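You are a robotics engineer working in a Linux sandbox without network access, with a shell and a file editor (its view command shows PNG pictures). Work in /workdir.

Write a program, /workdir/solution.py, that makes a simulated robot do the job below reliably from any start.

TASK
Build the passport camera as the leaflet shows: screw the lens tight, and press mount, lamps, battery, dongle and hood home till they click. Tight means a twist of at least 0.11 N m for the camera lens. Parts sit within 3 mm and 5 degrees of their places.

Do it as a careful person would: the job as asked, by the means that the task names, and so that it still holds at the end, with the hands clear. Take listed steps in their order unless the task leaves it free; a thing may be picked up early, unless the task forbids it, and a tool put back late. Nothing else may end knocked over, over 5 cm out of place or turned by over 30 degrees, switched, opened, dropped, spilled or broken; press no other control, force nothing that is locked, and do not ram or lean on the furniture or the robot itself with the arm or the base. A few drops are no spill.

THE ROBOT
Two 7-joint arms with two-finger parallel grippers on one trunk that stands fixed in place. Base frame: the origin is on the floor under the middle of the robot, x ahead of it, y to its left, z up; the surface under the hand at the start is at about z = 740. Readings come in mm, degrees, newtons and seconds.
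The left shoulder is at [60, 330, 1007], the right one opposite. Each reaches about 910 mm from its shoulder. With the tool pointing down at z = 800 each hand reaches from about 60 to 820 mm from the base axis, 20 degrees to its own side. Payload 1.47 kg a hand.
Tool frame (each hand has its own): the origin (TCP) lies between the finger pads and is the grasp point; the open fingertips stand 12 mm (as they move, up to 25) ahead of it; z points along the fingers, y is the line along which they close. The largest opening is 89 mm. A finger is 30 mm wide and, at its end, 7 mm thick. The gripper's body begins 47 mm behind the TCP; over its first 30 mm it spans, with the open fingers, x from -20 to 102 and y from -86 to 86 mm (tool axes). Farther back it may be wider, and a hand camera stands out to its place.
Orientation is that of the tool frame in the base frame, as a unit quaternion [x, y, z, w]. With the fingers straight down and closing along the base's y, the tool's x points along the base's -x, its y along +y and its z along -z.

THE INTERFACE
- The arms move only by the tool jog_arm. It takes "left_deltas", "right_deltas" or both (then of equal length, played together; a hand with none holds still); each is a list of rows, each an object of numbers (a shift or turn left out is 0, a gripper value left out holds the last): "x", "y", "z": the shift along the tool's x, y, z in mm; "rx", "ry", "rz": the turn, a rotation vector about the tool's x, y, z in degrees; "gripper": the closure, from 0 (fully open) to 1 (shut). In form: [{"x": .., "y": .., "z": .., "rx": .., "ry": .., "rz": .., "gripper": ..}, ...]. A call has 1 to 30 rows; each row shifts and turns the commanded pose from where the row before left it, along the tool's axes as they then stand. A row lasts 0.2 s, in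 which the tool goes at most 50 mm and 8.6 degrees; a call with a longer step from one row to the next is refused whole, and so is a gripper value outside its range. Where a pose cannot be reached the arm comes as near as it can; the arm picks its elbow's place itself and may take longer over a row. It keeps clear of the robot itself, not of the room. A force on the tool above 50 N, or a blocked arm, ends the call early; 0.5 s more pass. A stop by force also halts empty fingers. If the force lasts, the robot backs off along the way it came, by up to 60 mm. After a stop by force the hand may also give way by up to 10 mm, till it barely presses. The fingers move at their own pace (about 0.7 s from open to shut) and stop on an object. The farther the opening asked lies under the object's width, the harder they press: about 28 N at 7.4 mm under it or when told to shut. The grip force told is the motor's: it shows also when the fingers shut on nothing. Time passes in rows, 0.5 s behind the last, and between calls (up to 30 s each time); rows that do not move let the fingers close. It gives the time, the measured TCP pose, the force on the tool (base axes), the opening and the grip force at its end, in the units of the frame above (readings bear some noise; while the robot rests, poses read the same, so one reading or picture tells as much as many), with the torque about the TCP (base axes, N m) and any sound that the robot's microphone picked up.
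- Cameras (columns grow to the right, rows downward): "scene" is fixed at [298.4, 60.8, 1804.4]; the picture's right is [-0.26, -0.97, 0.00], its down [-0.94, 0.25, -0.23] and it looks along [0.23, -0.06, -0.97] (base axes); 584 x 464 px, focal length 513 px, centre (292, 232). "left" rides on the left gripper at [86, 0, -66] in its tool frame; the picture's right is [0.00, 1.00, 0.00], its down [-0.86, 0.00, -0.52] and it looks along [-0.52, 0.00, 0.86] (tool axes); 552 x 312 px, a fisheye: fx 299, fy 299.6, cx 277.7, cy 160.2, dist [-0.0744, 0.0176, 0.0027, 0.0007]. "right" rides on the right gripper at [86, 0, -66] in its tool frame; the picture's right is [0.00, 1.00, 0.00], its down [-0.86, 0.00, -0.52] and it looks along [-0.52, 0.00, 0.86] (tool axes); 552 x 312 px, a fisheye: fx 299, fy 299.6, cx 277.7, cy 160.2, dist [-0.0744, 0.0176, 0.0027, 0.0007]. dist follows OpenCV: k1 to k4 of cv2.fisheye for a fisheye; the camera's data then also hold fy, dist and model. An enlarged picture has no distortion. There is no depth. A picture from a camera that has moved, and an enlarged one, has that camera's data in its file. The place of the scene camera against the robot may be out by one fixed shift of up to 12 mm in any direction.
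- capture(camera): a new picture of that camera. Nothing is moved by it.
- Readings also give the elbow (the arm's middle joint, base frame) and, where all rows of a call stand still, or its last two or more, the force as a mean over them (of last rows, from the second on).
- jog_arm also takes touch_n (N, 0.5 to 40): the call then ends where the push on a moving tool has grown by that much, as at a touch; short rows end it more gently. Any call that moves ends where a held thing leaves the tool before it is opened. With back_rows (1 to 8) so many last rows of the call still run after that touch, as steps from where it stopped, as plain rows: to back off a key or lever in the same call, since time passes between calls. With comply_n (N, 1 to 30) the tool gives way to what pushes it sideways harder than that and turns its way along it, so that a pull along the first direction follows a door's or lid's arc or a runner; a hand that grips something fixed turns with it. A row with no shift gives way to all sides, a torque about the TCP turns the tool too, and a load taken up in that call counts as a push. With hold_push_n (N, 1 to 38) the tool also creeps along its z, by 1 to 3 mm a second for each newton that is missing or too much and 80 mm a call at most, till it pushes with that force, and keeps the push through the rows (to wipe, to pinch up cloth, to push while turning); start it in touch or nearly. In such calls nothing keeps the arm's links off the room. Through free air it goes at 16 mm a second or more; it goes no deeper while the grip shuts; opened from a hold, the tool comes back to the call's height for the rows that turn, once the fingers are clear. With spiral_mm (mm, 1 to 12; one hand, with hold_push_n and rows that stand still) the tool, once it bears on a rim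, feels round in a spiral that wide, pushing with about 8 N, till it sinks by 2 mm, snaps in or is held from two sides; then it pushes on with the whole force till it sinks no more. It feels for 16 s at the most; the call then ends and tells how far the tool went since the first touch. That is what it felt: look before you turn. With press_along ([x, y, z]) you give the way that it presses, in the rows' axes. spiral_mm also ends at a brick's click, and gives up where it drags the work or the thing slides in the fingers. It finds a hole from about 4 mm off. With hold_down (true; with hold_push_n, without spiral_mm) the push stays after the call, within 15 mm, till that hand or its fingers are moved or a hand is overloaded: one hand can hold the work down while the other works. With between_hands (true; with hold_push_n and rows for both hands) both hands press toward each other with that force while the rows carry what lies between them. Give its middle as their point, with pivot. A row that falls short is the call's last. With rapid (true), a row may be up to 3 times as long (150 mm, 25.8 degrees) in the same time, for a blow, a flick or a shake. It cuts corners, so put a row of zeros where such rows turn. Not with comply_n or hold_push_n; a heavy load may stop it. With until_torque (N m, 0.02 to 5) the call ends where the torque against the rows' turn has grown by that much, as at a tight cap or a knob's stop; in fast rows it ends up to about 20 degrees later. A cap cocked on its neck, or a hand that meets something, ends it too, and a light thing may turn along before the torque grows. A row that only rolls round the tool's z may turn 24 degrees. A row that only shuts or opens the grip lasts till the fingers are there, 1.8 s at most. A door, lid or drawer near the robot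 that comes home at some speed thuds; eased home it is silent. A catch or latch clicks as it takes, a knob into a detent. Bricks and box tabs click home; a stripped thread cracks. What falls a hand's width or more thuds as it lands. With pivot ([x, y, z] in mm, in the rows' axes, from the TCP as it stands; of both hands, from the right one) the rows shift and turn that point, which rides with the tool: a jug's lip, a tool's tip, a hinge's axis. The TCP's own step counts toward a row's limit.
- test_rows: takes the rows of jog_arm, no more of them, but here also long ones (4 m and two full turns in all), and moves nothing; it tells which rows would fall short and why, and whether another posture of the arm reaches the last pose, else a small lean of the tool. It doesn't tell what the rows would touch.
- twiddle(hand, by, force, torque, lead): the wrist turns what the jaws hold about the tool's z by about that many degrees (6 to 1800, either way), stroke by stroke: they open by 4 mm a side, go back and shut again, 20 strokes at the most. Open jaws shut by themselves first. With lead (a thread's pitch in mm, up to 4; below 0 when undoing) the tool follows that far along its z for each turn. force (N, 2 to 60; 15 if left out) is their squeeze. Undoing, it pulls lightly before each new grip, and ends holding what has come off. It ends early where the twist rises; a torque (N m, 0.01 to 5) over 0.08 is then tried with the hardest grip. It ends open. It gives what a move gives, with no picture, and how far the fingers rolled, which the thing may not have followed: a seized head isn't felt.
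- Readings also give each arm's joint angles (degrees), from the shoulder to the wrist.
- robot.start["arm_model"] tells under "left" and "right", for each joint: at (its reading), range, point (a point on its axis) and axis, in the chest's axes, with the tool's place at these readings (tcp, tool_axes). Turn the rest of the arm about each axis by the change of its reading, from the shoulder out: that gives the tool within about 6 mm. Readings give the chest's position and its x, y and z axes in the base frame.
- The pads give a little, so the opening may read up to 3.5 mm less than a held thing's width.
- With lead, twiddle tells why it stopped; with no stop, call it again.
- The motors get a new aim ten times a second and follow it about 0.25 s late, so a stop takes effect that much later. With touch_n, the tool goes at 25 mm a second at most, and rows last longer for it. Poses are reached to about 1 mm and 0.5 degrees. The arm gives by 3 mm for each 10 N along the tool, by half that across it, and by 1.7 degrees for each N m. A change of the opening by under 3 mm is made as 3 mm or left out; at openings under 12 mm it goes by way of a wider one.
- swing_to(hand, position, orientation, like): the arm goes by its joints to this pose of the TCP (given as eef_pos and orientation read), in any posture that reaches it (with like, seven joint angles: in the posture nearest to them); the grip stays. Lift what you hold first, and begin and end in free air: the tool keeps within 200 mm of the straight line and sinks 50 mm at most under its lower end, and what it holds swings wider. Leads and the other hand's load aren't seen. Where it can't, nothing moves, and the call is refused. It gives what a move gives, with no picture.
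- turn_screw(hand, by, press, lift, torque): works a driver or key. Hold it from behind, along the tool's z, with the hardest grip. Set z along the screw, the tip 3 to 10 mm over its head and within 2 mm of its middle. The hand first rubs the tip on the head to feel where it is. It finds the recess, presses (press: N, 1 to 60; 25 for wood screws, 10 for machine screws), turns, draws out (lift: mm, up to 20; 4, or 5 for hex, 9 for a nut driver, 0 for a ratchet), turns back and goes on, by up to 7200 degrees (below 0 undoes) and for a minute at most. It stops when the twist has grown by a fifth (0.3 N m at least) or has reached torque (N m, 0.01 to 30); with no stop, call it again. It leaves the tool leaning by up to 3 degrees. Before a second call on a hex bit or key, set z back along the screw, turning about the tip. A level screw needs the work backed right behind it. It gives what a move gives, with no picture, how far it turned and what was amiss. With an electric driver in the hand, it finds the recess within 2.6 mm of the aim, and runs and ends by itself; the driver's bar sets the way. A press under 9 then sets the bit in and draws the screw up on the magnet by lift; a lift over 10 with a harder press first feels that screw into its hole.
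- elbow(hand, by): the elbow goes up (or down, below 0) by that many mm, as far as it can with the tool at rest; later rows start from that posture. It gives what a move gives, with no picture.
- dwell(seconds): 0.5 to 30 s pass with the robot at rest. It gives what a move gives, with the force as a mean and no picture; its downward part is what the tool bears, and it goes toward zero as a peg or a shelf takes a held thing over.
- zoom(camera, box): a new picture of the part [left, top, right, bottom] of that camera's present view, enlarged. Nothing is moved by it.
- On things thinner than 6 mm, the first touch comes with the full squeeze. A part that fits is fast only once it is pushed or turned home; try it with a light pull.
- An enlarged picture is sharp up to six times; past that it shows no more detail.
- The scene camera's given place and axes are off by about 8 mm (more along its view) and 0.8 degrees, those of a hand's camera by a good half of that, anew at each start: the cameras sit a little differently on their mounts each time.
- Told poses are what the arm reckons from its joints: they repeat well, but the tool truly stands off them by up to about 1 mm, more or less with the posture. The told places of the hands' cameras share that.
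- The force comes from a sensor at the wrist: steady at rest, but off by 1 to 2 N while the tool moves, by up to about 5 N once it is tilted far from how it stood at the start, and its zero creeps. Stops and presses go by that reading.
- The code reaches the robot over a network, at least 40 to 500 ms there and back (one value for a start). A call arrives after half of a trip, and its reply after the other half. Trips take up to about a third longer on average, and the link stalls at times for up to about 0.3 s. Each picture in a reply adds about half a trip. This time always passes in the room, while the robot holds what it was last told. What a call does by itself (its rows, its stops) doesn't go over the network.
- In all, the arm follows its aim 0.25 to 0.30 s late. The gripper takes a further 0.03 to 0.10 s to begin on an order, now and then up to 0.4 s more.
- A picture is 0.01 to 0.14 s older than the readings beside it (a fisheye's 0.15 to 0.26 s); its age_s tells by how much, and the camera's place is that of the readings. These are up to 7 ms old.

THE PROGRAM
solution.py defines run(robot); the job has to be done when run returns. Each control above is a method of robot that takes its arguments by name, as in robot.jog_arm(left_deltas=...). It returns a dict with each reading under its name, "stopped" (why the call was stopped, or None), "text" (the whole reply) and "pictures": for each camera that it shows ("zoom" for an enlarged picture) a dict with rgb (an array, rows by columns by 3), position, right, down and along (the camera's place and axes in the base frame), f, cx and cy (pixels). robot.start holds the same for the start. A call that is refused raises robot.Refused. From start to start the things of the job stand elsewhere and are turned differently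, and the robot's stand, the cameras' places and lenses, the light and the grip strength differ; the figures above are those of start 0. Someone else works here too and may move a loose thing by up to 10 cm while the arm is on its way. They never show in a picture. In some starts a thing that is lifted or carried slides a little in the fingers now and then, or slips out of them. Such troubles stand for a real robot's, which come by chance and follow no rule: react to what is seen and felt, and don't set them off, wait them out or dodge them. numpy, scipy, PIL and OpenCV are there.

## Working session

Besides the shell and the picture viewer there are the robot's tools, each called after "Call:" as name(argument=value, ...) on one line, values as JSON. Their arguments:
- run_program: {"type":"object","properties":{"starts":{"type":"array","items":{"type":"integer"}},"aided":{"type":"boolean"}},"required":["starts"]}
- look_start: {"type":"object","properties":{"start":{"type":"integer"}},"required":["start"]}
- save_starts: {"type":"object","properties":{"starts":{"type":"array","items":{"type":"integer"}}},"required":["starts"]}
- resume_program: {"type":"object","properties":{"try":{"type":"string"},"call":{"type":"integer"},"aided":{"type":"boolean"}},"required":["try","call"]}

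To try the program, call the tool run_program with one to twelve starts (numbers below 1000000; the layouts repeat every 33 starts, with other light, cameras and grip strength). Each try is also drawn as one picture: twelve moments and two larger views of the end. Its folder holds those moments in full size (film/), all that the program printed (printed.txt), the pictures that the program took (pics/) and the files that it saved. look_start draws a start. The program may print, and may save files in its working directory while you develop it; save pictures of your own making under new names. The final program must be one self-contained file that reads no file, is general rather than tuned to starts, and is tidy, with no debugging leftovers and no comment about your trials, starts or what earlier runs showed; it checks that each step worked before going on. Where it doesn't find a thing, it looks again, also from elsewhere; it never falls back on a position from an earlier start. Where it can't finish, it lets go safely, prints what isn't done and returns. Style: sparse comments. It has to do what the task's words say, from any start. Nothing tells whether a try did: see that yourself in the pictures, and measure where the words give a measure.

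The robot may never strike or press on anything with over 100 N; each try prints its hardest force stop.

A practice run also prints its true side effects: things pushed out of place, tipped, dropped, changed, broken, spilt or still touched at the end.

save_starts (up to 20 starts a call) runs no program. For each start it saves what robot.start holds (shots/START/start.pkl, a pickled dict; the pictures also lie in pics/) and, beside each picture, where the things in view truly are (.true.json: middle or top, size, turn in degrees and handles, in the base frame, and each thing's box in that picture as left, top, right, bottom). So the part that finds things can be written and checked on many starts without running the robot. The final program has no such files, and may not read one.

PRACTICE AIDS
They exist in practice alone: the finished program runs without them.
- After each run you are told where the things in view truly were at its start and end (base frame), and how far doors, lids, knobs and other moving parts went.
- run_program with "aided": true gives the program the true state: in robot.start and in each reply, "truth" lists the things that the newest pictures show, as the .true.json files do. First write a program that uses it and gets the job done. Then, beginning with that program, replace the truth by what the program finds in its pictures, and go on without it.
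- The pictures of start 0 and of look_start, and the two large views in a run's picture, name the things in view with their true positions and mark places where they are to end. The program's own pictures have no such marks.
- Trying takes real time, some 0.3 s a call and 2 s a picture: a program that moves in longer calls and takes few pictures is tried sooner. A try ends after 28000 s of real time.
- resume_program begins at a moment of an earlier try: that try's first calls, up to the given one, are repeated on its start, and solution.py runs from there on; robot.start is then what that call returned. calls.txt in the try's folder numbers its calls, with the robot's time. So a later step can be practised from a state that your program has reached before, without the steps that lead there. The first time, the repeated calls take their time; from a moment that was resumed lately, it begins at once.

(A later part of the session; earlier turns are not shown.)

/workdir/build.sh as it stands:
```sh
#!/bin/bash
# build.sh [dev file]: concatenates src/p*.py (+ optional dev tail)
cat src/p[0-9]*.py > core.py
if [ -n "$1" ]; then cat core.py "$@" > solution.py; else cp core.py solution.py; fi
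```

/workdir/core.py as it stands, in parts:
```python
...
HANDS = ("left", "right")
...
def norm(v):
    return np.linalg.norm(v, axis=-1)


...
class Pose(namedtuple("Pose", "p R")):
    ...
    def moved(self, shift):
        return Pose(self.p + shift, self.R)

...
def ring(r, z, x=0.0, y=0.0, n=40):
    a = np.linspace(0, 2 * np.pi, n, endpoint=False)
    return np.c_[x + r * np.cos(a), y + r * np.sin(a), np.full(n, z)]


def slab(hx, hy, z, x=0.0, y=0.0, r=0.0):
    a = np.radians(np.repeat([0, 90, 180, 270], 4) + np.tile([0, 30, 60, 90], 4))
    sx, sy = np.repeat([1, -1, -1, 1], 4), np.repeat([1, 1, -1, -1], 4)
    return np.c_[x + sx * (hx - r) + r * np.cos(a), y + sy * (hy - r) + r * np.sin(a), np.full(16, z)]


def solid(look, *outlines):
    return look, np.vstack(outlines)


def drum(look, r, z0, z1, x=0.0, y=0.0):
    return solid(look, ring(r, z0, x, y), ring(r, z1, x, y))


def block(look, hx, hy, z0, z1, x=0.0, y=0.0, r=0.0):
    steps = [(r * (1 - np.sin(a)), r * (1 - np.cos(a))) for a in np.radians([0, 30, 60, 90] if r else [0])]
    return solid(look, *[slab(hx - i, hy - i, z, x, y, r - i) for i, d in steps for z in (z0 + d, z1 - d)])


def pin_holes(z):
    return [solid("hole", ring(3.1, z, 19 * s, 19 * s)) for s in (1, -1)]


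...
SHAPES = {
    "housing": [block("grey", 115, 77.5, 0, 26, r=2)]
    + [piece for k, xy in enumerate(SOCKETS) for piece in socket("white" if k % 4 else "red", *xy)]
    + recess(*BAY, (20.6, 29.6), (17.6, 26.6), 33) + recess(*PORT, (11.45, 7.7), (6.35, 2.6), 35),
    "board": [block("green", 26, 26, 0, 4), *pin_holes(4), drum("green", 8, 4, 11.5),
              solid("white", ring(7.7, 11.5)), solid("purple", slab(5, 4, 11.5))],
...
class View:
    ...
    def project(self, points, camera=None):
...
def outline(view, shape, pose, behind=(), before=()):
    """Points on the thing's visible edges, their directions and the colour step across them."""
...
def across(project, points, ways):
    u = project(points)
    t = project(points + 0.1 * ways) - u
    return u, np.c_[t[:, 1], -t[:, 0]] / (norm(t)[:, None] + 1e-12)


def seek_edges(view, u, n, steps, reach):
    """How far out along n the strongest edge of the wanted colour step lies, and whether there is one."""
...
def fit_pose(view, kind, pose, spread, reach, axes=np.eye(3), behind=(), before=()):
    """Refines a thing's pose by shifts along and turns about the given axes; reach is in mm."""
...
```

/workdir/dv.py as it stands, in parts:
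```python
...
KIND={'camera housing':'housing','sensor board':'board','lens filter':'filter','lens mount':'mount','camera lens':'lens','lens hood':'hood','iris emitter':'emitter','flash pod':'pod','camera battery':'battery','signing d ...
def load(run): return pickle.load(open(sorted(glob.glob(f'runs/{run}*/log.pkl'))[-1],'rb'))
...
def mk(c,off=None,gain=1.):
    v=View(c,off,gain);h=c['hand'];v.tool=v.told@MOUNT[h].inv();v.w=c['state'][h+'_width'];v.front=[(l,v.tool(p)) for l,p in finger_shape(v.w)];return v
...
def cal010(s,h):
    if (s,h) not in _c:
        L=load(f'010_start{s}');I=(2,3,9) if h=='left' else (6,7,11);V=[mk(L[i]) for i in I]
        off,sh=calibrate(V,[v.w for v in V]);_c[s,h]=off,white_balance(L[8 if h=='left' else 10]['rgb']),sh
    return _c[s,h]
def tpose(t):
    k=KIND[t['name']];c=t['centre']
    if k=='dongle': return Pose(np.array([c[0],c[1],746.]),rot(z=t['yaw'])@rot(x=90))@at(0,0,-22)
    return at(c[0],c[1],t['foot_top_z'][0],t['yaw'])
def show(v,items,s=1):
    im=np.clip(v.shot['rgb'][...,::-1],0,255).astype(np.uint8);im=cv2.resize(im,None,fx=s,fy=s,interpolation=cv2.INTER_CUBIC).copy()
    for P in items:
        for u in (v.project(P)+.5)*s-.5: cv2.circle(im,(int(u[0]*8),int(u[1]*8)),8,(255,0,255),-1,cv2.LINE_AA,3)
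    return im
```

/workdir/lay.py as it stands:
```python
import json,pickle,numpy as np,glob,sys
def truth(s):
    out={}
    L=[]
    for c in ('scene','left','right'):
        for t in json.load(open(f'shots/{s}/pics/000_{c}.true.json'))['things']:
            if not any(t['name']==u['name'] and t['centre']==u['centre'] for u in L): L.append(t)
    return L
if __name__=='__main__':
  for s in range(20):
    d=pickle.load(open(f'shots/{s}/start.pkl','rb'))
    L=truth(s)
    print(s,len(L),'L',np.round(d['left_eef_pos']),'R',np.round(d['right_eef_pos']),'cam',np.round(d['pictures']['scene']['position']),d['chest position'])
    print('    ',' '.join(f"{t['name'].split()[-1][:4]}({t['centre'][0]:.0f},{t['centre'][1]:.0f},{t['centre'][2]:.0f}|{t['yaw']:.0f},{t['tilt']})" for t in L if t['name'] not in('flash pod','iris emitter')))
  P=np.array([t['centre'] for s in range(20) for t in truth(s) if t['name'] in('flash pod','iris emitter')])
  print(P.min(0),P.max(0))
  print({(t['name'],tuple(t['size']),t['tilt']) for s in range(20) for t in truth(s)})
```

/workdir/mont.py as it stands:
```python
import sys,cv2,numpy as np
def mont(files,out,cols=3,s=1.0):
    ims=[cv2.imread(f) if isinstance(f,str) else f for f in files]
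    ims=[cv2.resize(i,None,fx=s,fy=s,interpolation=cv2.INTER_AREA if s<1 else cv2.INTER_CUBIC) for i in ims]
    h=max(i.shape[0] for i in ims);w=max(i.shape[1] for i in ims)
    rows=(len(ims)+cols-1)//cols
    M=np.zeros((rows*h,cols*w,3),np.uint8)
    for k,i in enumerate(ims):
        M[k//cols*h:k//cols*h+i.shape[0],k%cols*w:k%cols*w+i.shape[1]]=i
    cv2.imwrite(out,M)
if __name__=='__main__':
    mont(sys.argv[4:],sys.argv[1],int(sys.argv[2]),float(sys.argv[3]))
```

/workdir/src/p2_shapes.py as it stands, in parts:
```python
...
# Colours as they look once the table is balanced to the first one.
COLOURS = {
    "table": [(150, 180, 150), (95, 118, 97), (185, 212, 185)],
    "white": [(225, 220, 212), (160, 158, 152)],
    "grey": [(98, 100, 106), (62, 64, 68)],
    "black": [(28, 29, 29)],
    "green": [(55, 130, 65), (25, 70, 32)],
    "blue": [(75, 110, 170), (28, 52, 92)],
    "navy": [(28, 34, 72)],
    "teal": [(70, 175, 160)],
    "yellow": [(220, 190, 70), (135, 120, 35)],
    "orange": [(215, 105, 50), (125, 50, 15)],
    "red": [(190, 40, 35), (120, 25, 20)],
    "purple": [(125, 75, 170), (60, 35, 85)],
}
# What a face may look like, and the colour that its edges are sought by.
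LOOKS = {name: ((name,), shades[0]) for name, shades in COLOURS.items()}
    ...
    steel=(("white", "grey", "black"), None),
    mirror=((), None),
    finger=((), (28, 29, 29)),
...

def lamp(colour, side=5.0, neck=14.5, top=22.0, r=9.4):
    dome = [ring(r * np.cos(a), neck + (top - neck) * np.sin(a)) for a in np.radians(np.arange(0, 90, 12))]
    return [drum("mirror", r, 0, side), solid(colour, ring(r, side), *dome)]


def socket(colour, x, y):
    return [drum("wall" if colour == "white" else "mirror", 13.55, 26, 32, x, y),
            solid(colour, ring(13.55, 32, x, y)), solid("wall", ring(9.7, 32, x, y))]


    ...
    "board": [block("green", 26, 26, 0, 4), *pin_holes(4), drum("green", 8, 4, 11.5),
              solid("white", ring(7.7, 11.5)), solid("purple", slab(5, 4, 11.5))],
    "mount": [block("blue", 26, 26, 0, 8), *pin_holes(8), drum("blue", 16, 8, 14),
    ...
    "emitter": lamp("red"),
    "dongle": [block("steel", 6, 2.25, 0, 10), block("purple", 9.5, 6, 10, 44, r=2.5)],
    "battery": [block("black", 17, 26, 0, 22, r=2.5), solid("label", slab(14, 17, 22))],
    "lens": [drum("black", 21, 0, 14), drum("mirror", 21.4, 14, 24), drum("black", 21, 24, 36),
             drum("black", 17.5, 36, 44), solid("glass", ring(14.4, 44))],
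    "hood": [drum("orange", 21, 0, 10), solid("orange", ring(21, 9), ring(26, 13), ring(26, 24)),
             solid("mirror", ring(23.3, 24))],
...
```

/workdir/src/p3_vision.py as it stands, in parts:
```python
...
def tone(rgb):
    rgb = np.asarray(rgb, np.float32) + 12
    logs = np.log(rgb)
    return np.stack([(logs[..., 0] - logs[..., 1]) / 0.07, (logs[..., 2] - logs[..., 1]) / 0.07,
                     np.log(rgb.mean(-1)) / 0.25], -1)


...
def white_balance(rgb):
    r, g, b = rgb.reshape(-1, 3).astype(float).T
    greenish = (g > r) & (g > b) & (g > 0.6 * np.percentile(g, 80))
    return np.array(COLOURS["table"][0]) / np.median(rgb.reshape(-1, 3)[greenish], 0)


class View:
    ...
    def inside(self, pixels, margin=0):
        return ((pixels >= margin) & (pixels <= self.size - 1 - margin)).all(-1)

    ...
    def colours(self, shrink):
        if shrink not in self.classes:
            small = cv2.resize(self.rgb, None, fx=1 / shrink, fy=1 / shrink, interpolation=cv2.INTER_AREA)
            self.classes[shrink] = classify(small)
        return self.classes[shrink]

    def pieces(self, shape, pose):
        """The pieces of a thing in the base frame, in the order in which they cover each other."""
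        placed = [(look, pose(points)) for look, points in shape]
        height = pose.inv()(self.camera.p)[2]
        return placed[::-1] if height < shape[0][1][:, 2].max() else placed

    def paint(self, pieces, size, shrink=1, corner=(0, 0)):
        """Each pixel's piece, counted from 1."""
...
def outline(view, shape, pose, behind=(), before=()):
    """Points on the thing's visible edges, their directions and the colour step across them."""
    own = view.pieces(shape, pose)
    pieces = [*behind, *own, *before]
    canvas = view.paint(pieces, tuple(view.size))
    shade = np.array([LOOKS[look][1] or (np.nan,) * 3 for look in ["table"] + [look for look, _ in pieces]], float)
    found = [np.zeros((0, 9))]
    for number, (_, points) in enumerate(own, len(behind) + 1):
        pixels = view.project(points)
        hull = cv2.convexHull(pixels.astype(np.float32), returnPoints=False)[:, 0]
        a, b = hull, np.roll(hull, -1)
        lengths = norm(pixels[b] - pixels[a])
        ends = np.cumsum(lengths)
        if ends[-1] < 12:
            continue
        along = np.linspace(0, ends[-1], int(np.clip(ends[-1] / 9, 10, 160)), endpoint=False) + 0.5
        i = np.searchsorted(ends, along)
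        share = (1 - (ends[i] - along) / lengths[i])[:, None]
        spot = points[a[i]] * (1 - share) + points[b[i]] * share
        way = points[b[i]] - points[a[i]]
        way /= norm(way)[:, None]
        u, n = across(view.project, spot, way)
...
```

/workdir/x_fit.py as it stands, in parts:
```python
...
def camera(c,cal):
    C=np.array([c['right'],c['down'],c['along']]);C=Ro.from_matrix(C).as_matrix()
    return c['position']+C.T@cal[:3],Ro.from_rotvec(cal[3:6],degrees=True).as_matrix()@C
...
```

View /workdir/v/a.png

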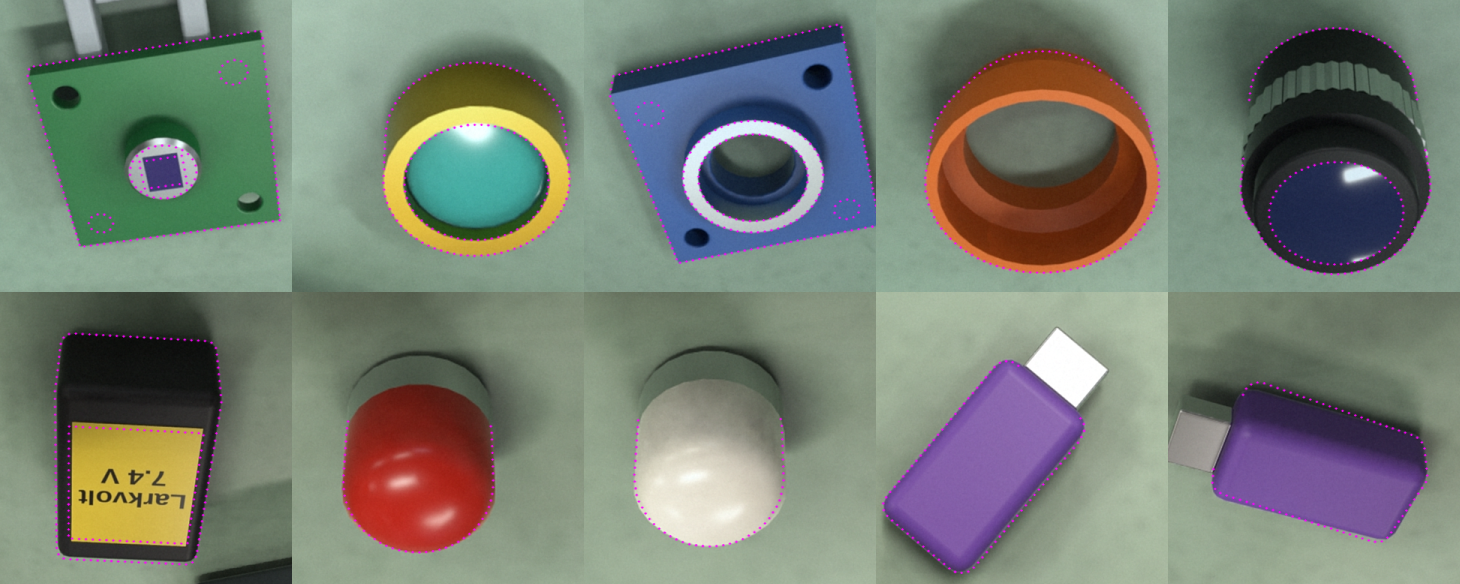

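```bash
cd /workdir && cat > t4.py <<'E'
from dv import *
import core
from scipy.optimize import minimize
L=load('005');T=truth(0);ims=[]
def run(k,ids,fn,x0):
    V=[]
    for j in ids:
        c=L[j];o,g,_=cal010(0,c['hand']);v=mk(c,o,g)
        kk=k if k!='lamp' else ('emitter' if j<26 else 'pod')
        t=min([t for t in T if KIND[t['name']]==kk],key=lambda t:norm(v.project(np.array(t['centre']))-276));V.append([v,kk,tpose(t).moved([.5,.7,0])])
    def cost(x,upd=False):
        tot=0
        for e in V:
            v,kk,p=e;SHAPES[kk]=fn(x,kk)
            q,sh=fit_pose(v,kk,p,[3,3,.2,0,0,5 if k in('battery','dongle','board') else 0],1.2)
            P,W,S=outline(v,SHAPES[kk],q);u,n=across(v.project,q(P),W@q.R.T);o,ok=seek_edges(v,u,n,S,10)
            tot+=np.log1p(np.where(ok,o,10)**2).mean()
            if upd: ims.append(show(v,[q(P)])[80:470,80:470]);print('   ',q.p-p.p,round(sh,2))
        return tot/len(V)
    x=np.array(x0,float);c=cost(x)
    for st in (1.5,1,.6,.3,.3,.15,.08):
      for rep in range(2):
        for i in range(len(x)):
            for s in(st,-st):
                y=x.copy();y[i]+=s;d=cost(y)
                if d<c:x,c=y,d;break
    print(k,x,round(c,3));cost(x,True)
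run('lamp',(24,25,26,27),lambda x,kk:[drum('mirror',9.4,0,x[0]),solid('white' if kk=='pod' else 'red',ring(x[3],x[0]),*[ring(x[3]*np.cos(a),x[1]+(x[2]-x[1])*np.sin(a)) for a in np.radians(np.arange(0,90,12))])],[5,14,22,9.4])
run('battery',(20,21),lambda x,kk:[block('black',x[0],x[1],0,x[2],r=x[3]),solid('label',slab(x[4],x[5],x[2]))],[17,26,22,3,14,19])
run('dongle',(28,29),lambda x,kk:[block('steel',6,2.25,0,10),block('purple',x[0],x[1],x[2],44,r=x[3])],[9.5,6,10,3])
run('hood',(16,17),lambda x,kk:[drum('orange',x[0],0,x[1]),solid('orange',ring(x[0],x[1]),ring(x[3],x[2]),ring(x[3],24)),solid('mirror',ring(23.3,24))],[21,9,13,26])
run('board',(10,11),lambda x,kk:[block("green", 26, 26, 0, 4), *pin_holes(4), drum("green", 8, 4, 11.5),solid("white", ring(x[0], x[1])), solid("purple", slab(x[2], x[3], x[4]))],[7.7,11.5,5,4,11.5])
mont([ims[i] for i in(1,2,3,5,7,9,11)],'v/a.png',4,.7)
E
time python t4.py
```

```text
Traceback (most recent call last):
  File "/workdir/t4.py", line 28, in <module>
    run('lamp',(24,25,26,27),lambda x,kk:[drum('mirror',9.4,0,x[0]),solid('white' if kk=='pod' else 'red',ring(x[3],x[0]),*[ring(x[3]*np.cos(a),x[1]+(x[2]-x[1])*np.sin(a)) for a in np.radians(np.arange(0,90,12))])],[5,14,22,9.4])
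    ~~~^^^^^^^^^^^^^^^^^^^^^^^^^^^^^^^^^^^^^^^^^^^^^^^^^^^^^^^^^^^^^^^^^^^^^^^^^^^^^^^^^^^^^^^^^^^^^^^^^^^^^^^^^^^^^^^^^^^^^^^^^^^^^^^^^^^^^^^^^^^^^^^^^^^^^^^^^^^^^^^^^^^^^^^^^^^^^^^^^^^^^^^^^^^^^^^^^^^^^^^^^^^^^^^^^^^^^^^^^^^^^^
  File "/workdir/t4.py", line 25, in run
    y=x.copy();y[i]+=s;d=cost(y)
                         ~~~~^^^
  File "/workdir/t4.py", line 16, in cost
    P,W,S=outline(v,SHAPES[kk],q);u,n=across(v.project,q(P),W@q.R.T);o,ok=seek_edges(v,u,n,S,10)
                                                                          ~~~~~~~~~~^^^^^^^^^^^^
  File "/workdir/core.py", line 305, in seek_edges
    profile = sum(view.sample(line + k * side) for k in (-1.5, 0, 1.5)) / 3
              ~~~^^^^^^^^^^^^^^^^^^^^^^^^^^^^^^^^^^^^^^^^^^^^^^^^^^^^^^
  File "/workdir/core.py", line 305, in <genexpr>
    profile = sum(view.sample(line + k * side) for k in (-1.5, 0, 1.5)) / 3
                  ~~~~~~~~~~~^^^^^^^^^^^^^^^^^
  File "/workdir/core.py", line 239, in sample
    return cv2.remap(self.rgb, pixels[..., 0], pixels[..., 1], cv2.INTER_LINEAR, borderMode=cv2.BORDER_REPLICATE)
           ~~~~~~~~~^^^^^^^^^^^^^^^^^^^^^^^^^^^^^^^^^^^^^^^^^^^^^^^^^^^^^^^^^^^^^^^^^^^^^^^^^^^^^^^^^^^^^^^^^^^^^
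cv2.error: OpenCV(4.12.0) /io/opencv/modules/imgproc/src/imgwarp.cpp:1703: error: (-215:Assertion failed) !_map1.empty() in function 'remap'


real	0m0.605s
user	0m0.713s
sys	0m0.077s
```

View /workdir/v/a.png

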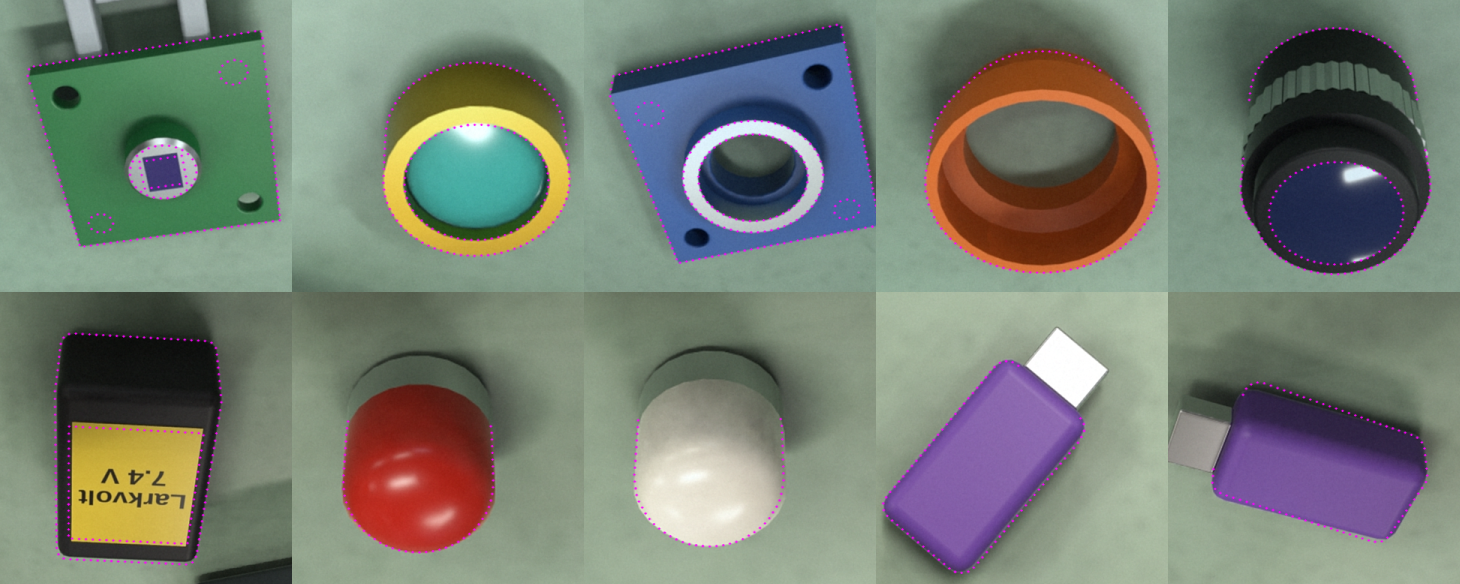

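```bash
cd /workdir && rm v/a.png; sed -i 's/P,W,S=outline(v,SHAPES\[kk\],q);u,n/P,W,S=outline(v,SHAPES[kk],q)\n            if len(P)<5: print("empty",x,q.p,sh);return 99\n            u,n/' t4.py && time python t4.py
```

```text
empty [ 6.5 15.5 22.   7.9] [ 615.5 -195.3  740. ] 0.0
empty [ 8.  17.  22.   7.9] [ 615.5 -195.3  740. ] 0.0
lamp [ 8.68 17.9  22.23  9.4 ] 0.445
    [-0.3  -0.01 -0.  ] 1.0
    [-0.93 -1.39 -0.03] 0.74
    [-0.59 -0.47  0.03] 0.98
    [-1.47 -2.11 -0.01] 0.88
battery [17.   26.15 20.56  2.86 13.7  18.17] 0.345
    [ 0.37  0.07 -0.08] 1.0
    [0.65 0.85 0.04] 0.87
dongle [ 9.2   7.3  10.22  3.  ] 0.482
    [ 0.59 -0.25  0.04] 0.88
    [ 0.2  -1.42 -0.01] 0.8
hood [21.78 10.38 12.67 25.92] 0.126
    [0.29 0.26 0.08] 1.0
    [-0.17  0.45 -0.05] 1.0
board [ 8.   11.5   5.    4.   11.43] 1.03
    [-1.14 -0.24 -0.06] 0.66
    [-0.74 -0.23 -0.21] 0.93
real	0m13.637s
user	0m13.746s
sys	0m0.092s
```

```bash
cd /workdir && python - <<'E'
s=open('src/p2_shapes.py').read()
s=s.replace('mirror=((), None)','mirror=((), (100, 115, 100))');open('src/p2_shapes.py','w').write(s)
s=open('src/p3_vision.py').read()
s=s.replace('''for number, (_, points) in enumerate(own, len(behind) + 1):
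        pixels''','''for number, (look, points) in enumerate(own, len(behind) + 1):
        pixels''').replace("if ends[-1] < 12:",'if ends[-1] < 12 or look == "mirror":');open('src/p3_vision.py','w').write(s)
s=open('t4.py').read()
s=s.replace("tot=0\n","tot=0;Q=[]\n").replace("            P,W,S=outline","            Q.append(q.p)\n            P,W,S=outline").replace("return tot/len(V)","Q=np.array(Q);return tot/len(V)+.25*np.maximum(norm(Q[::2]-Q[1::2])-.3,0).mean()")
s=s.replace("[5,14,22,9.4]","[7,15,21.5,9.4]").replace("[9.5,6,10,3]","[9.3,6,10,3]").replace("run('board'","#run('board'").replace("(1,2,3,5,7,9,11)","(0,1,2,3,5,6,7,9)")
s=s.replace("lambda x,kk:[drum('mirror',9.4,0,x[0]),solid('white' if kk=='pod' else 'red',ring(x[3],x[0]),*[ring(x[3]*np.cos(a),x[1]+(x[2]-x[1])*np.sin(a)) for a in np.radians(np.arange(0,90,12))])],[7,15,21.5,9.4]","lambda x,kk:[drum('mirror',9.4,0,x[0]),solid('white' if kk=='pod' else 'red',ring(x[3],x[0]),*[ring(x[4]+(x[3]-x[4])*np.cos(a),x[1]+(x[2]-x[1])*np.sin(a)) for a in np.radians(np.arange(0,91,15))])],[7,15,21,9.4,2]")
open('t4.py','w').write(s)
E
./build.sh; time python t4.py
```

```text
lamp [ 7.78 18.   18.    9.4   0.5 ] 0.634
    [-0.27 -0.01 -0.03] 1.0
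    [-0.73 -0.85 -0.  ] 0.77
    [-0.62 -0.49  0.05] 0.99
    [-1.24 -1.51 -0.02] 0.88
battery [16.92 26.   21.58  3.07 13.55 18.05] 0.204
    [0.27 0.06 0.07] 1.0
    [ 0.29 -0.07  0.08] 0.86
dongle [9.3  5.92 9.46 2.77] 0.329
    [ 0.57 -0.16  0.02] 1.0
    [ 0.47 -0.29 -0.01] 0.96
hood [21.77 11.5  12.6  25.92] 0.176
    [0.29 0.26 0.08] 1.0
    [-0.18  0.45 -0.05] 1.0
real	0m10.540s
user	0m10.656s
sys	0m0.084s
```

View /workdir/v/a.png

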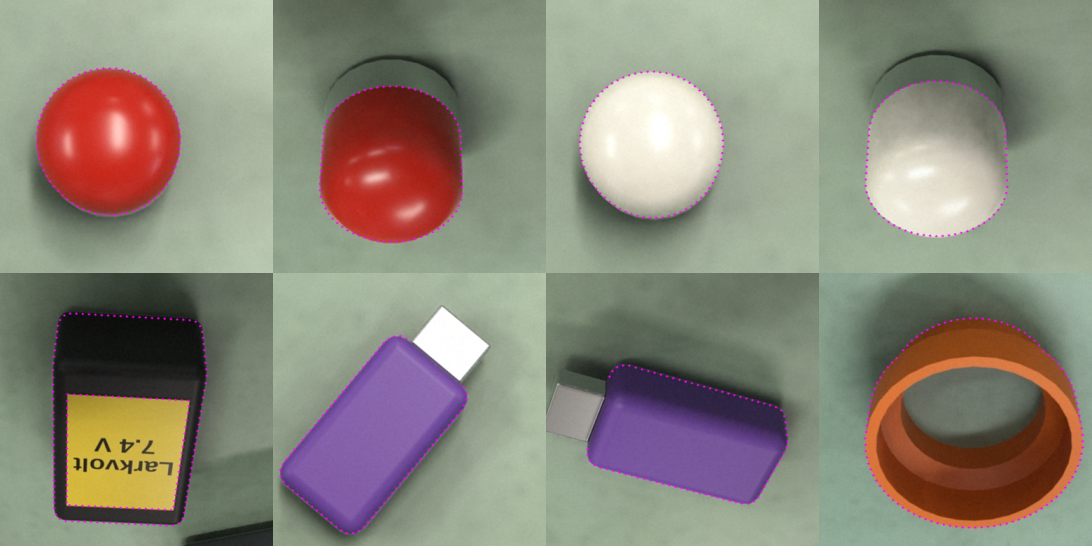

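```bash
cd /workdir && cat > t5.py <<'E'
from dv import *
from scipy.optimize import minimize
L=load('005');T=truth(0)
def sh(x,kk): return [drum('mirror',9.4,0,x[0]),solid('white' if kk=='pod' else 'red',ring(x[3],x[0]),*[ring(x[4]+(x[3]-x[4])*np.cos(a),x[1]+(x[2]-x[1])*np.sin(a)) for a in np.radians(np.arange(0,91,15))])]
E=[]
for j,kk in((24,'emitter'),(26,'pod')):
    o,g,_=cal010(0,'right');v=mk(L[j],o,g);t=min([t for t in T if KIND[t['name']]==kk],key=lambda t:norm(v.project(np.array(t['centre']))-276))
    SHAPES[kk]=sh([6.5,15,21,9.4,.5],kk);q,_=fit_pose(v,kk,tpose(t),[3,3,0,0,0,0],2);E.append((mk(L[j+1],o,g),kk,q))
def cost(x,ims=None):
    tot=0
    for v,kk,q in E:
        SHAPES[kk]=sh(x,kk);q2,s=fit_pose(v,kk,q,[.1,.1,0,0,0,0],.3);P,W,S=outline(v,SHAPES[kk],q2)
        if len(P)<9:return 99
        u,n=across(v.project,q2(P),W);o,ok=seek_edges(v,u,n,S,20);tot+=np.log1p(np.where(ok,o,20)**2).mean()+norm(q2.p-q.p)
        if ims is not None: print(q2.p-q.p,s);ims.append(show(v,[q2(P),q2(ring(9.4,0))])[80:470,80:470])
    return tot
for x0 in ([6.5,15,21,9.4,.5],[6,14,22,9.4,.2],[7,16,20.5,9.4,1]):
    r=minimize(cost,x0,method='Nelder-Mead',options=dict(maxfev=200,initial_simplex=np.array(x0)+np.r_[np.zeros((1,5)),np.diag([.5,1,1,.1,1])]));print(r.x,r.fun)
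ims=[];cost(r.x,ims);mont(ims,'v/a.png',2,1)
E
time python t5.py
```

```text
[ 6.06 15.31 21.15  9.47  0.56] 9.372764713337475
[ 6.17 12.92 22.24  9.43  0.77] 8.930387535521975
[ 6.95 14.04 21.47  9.43  1.25] 9.288781727771077
[-0.01  0.   -0.  ] 0.24
[-0.02 -0.01 -0.  ] 0.1891891891891892
real	0m8.821s
user	0m8.973s
sys	0m0.040s
```

View /workdir/v/a.png

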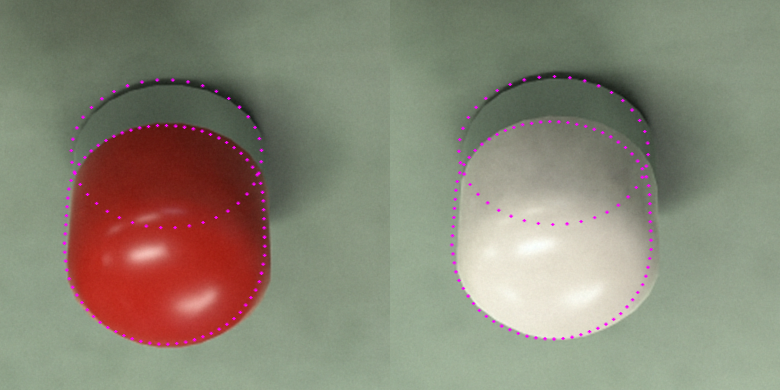

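```bash
cd /workdir && sed -i -e 's/\[.1,.1,0,0,0,0\],.3)/[2,2,0,0,0,0],1.5)/' -e 's/+norm(q2.p-q.p)/+10*abs(x[0]-6.1)/' -e 's/\[6.5,15,21,9.4,.5\],\[6,14,22,9.4,.2\],\[7,16,20.5,9.4,1\]/[6.1,15,21,9.4,.5],[6.1,16,20.5,9.4,3],[6.1,14,22,9.4,.2]/' t5.py && python t5.py
```

```text
[ 6.1  15.16 20.98  9.51 -0.44] 6.618784203187747
[ 6.1  15.46 19.31  9.51  3.34] 6.497258920481761
[ 6.1  14.04 22.    9.5   0.28] 6.980038291643586
[-0.23  0.58 -0.  ] 0.8421052631578947
[-0.56  0.26 -0.  ] 0.75
```

```bash
cd /workdir && sed -i -e 's/q2(P),W);/q2(P),W@q2.R.T);/' t5.py && python t5.py
```

```text
[ 6.1  15.28 20.43  9.55  0.  ] 0.9467821409418153
[ 6.1  15.41 19.32  9.55  3.  ] 0.919165422858599
[ 6.1  15.33 20.34  9.54  0.03] 0.9568867844632892
[-0.21  0.65 -0.  ] 0.8701298701298701
[-0.54  0.33  0.  ] 0.881578947368421
```

```bash
cd /workdir && python - <<'E'
s=open('src/p2_shapes.py').read()
a=s.index('def lamp(');b=s.index('def socket(')
s=s[:a]+'''def lamp(colour):
    dome = [ring(9.5 * np.cos(a), 15.3 + 5.2 * np.sin(a)) for a in np.radians(np.arange(0, 90, 14))]
    return [drum("mirror", 9.45, 0, 6.1), solid(colour, ring(9.5, 6.1), *dome)]


'''+s[b:]
s=s.replace('block("purple", 9.5, 6, 10, 44, r=2.5)','block("purple", 9.3, 5.95, 9.5, 44, r=2.8)').replace('block("steel", 6, 2.25, 0, 10)','block("steel", 6, 2.25, 0, 9.5)')
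s=s.replace('block("black", 17, 26, 0, 22, r=2.5), solid("label", slab(14, 17, 22))','block("black", 17, 26, 0, 21.8, r=3), solid("label", slab(13.6, 18.1, 21.8))')
s=s.replace('drum("orange", 21, 0, 10), solid("orange", ring(21, 9), ring(26, 13), ring(26, 24))','drum("orange", 21.8, 0, 10), solid("orange", ring(21.8, 9), ring(25.95, 12.6), ring(25.95, 24))').replace('ring(7.7, 11.5)','ring(8, 11.5)')
open('src/p2_shapes.py','w').write(s)
E
./build.sh; cat > t6.py <<'E'
from dv import *
from collections import defaultdict
D=defaultdict(list);rng=np.random.default_rng(0)
def take(v,T,reach,tag):
    occ=v.paint(v.front,tuple(v.size))>0;allm=occ.copy()
    for t in T:
        k=KIND[t['name']];p=tpose(t)
        if (p.p-v.camera.p)@v.camera.R[:,2]<30: continue
        if not v.inside(v.project(p.p),-100):continue
        q,sh=fit_pose(v,k,p,[3,3,0,0,0,1],reach,before=v.front)
        pcs=v.pieces(SHAPES[k],q);cv=v.paint(pcs,tuple(v.size));allm|=cv2.dilate(cv,np.ones((3,3)))>0
        if sh<.55:continue
        looks=np.array(['']+[l for l,_ in pcs])[cv]
        for l in set(l for l,_ in pcs):
            m=cv2.erode(np.uint8((looks==l)&~occ),np.ones((3,3)))>0
            if m.sum()>3: px=v.rgb[m];D[k if False else (l,k if l in('white','hole','black') else '')].append(px[rng.integers(0,len(px),150)])
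    P=np.c_[rng.uniform(330,700,3000),rng.uniform(-500,500,3000),np.full(3000,740.)]
    P=np.r_[P,np.array([np.r_[np.array(t['centre'][:2])+rng.normal(0,18,2),740] for t in T for _ in range(60)])]
    P=P[(P-v.camera.p)@v.camera.R[:,2]>30];u=v.project(P);u=np.rint(u[v.inside(u)]).astype(int);u=u[~allm[u[:,1],u[:,0]]]
    if len(u)>9:D['table',''].append(v.rgb[u[:,1],u[:,0]][rng.integers(0,len(u),400)])
for s in range(6):
    L=load(f'010_start{s}')
    for i in (0,4,8,10): o,g,_=cal010(s,L[i]['hand']);take(mk(L[i],o,g),truth(s),3,s)
for c in load('005'): o,g,_=cal010(0,c['hand']);take(mk(c,o,g),truth(0),2,0)
G=[]
for s in range(20):
    d=pickle.load(open(f'shots/{s}/start.pkl','rb'))
    for h in HANDS:
        c=dict(d['pictures'][h],hand=h,state=d);g=white_balance(c['rgb']);G.append(g);take(mk(c,None,g),truth(s),8,s)
print(np.array(G).min(0),np.array(G).max(0))
pickle.dump(dict(D),open('colours.pkl','wb'))
for key in sorted(D):
    X=np.vstack(D[key]).astype(np.float32);F=tone(X);K=4
    _,lab,C=cv2.kmeans(F,K,None,(3,50,.01),3,cv2.KMEANS_PP_CENTERS);lab=lab[:,0]
    print(key,len(D[key]),' '.join(f"{tuple(int(a) for a in np.median(X[lab==j],0))}{(lab==j).mean():.0%}" for j in np.argsort([-X[lab==j].mean() for j in range(K)])))
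E
time python t6.py
```

```text
[0.74 0.84 0.83] [1.85 1.58 2.13]
('black', 'battery') 38 (57, 64, 51)22% (52, 54, 49)20% (45, 46, 28)8% (23, 28, 22)50%
('black', 'lens') 28 (62, 73, 61)24% (51, 38, 40)4% (31, 34, 31)40% (25, 31, 24)32%
('blue', '') 37 (116, 121, 216)3% (82, 112, 152)35% (82, 105, 108)10% (61, 94, 142)52%
('glass', '') 28 (109, 87, 163)4% (100, 118, 122)19% (56, 66, 87)30% (42, 53, 84)48%
('green', '') 31 (115, 157, 119)21% (87, 136, 93)23% (67, 124, 78)22% (53, 116, 65)34%
('grey', '') 63 (194, 142, 179)3% (100, 110, 107)39% (87, 96, 94)46% (52, 62, 56)12%
('hole', 'board') 19 (79, 118, 81)29% (54, 70, 56)7% (53, 92, 58)41% (31, 77, 37)22%
('hole', 'mount') 14 (68, 89, 110)23% (52, 78, 110)34% (35, 64, 106)31% (11, 30, 57)12%
('label', '') 37 (445, 298, 134)3% (229, 244, 176)17% (205, 206, 102)30% (207, 200, 72)50%
('mirror', '') 49 (83, 103, 84)61% (120, 55, 23)2% (57, 45, 43)12% (58, 30, 28)25%
('orange', '') 2 (231, 127, 59)57% (221, 130, 69)18% (149, 81, 33)11% (146, 76, 24)14%
('purple', '') 25 (175, 186, 187)27% (99, 103, 124)25% (65, 60, 108)24% (68, 66, 98)24%
('red', '') 26 (142, 104, 94)23% (131, 83, 77)44% (139, 64, 56)28% (173, 46, 33)6%
('steel', '') 2 (239, 260, 251)43% (141, 151, 140)42% (68, 86, 70)13% (62, 53, 84)2%
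('table', '') 94 (335, 267, 290)2% (153, 183, 153)69% (130, 157, 129)24% (89, 107, 88)4%
('teal', '') 30 (171, 221, 189)12% (73, 167, 146)29% (89, 154, 127)34% (108, 143, 108)24%
('wall', '') 99 (115, 108, 74)10% (89, 61, 55)5% (82, 90, 85)61% (47, 61, 76)23%
('white', 'board') 6 (230, 253, 241)33% (187, 200, 186)33% (149, 161, 151)23% (146, 161, 145)11%
('white', 'housing') 56 (346, 254, 319)4% (176, 190, 182)43% (158, 171, 164)41% (136, 147, 142)13%
('white', 'mount') 7 (231, 251, 236)18% (170, 187, 196)48% (169, 181, 168)11% (115, 135, 149)23%
('white', 'pod') 14 (234, 249, 224)37% (211, 224, 199)35% (166, 179, 155)19% (130, 144, 123)8%
('yellow', '') 30 (105, 121, 81)20% (93, 99, 50)42% (86, 83, 20)14% (74, 76, 29)24%
real	0m9.323s
user	0m9.350s
sys	0m0.212s
```

```bash
cd /workdir && python - <<'E'
import re
s=open('src/p2_shapes.py').read()
a=s.index('COLOURS = {');b=s.index('# What a face')
s=s[:a]+'''COLOURS = {
    "table": [(158, 184, 155), (100, 120, 99), (62, 76, 62), (190, 214, 187)],
    "white": [(235, 240, 228), (175, 178, 172), (140, 142, 132)],
    "grey": [(97, 102, 103), (62, 65, 67)],
    "black": [(28, 30, 27), (50, 53, 47)],
    "green": [(62, 126, 72), (30, 72, 36)],
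    "blue": [(72, 104, 152), (32, 58, 98)],
    "navy": [(38, 46, 80)],
    "teal": [(78, 168, 148)],
    "yellow": [(220, 202, 80), (100, 95, 28)],
    "orange": [(225, 122, 58), (140, 72, 24)],
    "red": [(195, 50, 38), (135, 58, 52), (110, 28, 22)],
    "purple": [(128, 84, 165), (64, 44, 92)],
}
'''+s[b:]
open('src/p2_shapes.py','w').write(s)
E
./build.sh; cat > t7.py <<'E'
from dv import *
def cmap(v,sh=1):
    c=v.colours(sh);pal={k:np.array(COLOURS[k][0],float) for k in c};pal['table']=np.array([0,60,0.]);pal['green']=np.array([0,255,0.]);pal['grey']=np.array([120,120,120.]);pal['orange']=np.array([255,140,0.]);pal['red']=np.array([255,0,0.])
    return np.clip(sum(c[k][...,None]*pal[k] for k in c),0,255).astype(np.uint8)[...,::-1]
if __name__=='__main__':
  ims=[]
  for s,i in((0,8),(1,10),(2,8),(4,8),(5,10),(4,10)):
    L=load(f'010_start{s}');o,g,_=cal010(s,L[i]['hand']);v=mk(L[i],o,g);ims+=[np.clip(v.rgb[...,::-1],0,255).astype(np.uint8)[:260],cmap(v)[:260]]
  mont([ims[i] for i in(0,2,4,1,3,5,6,8,10,7,9,11)],'v/a.png',3,.95)
E
python t7.py
```

```text
(no output)
```

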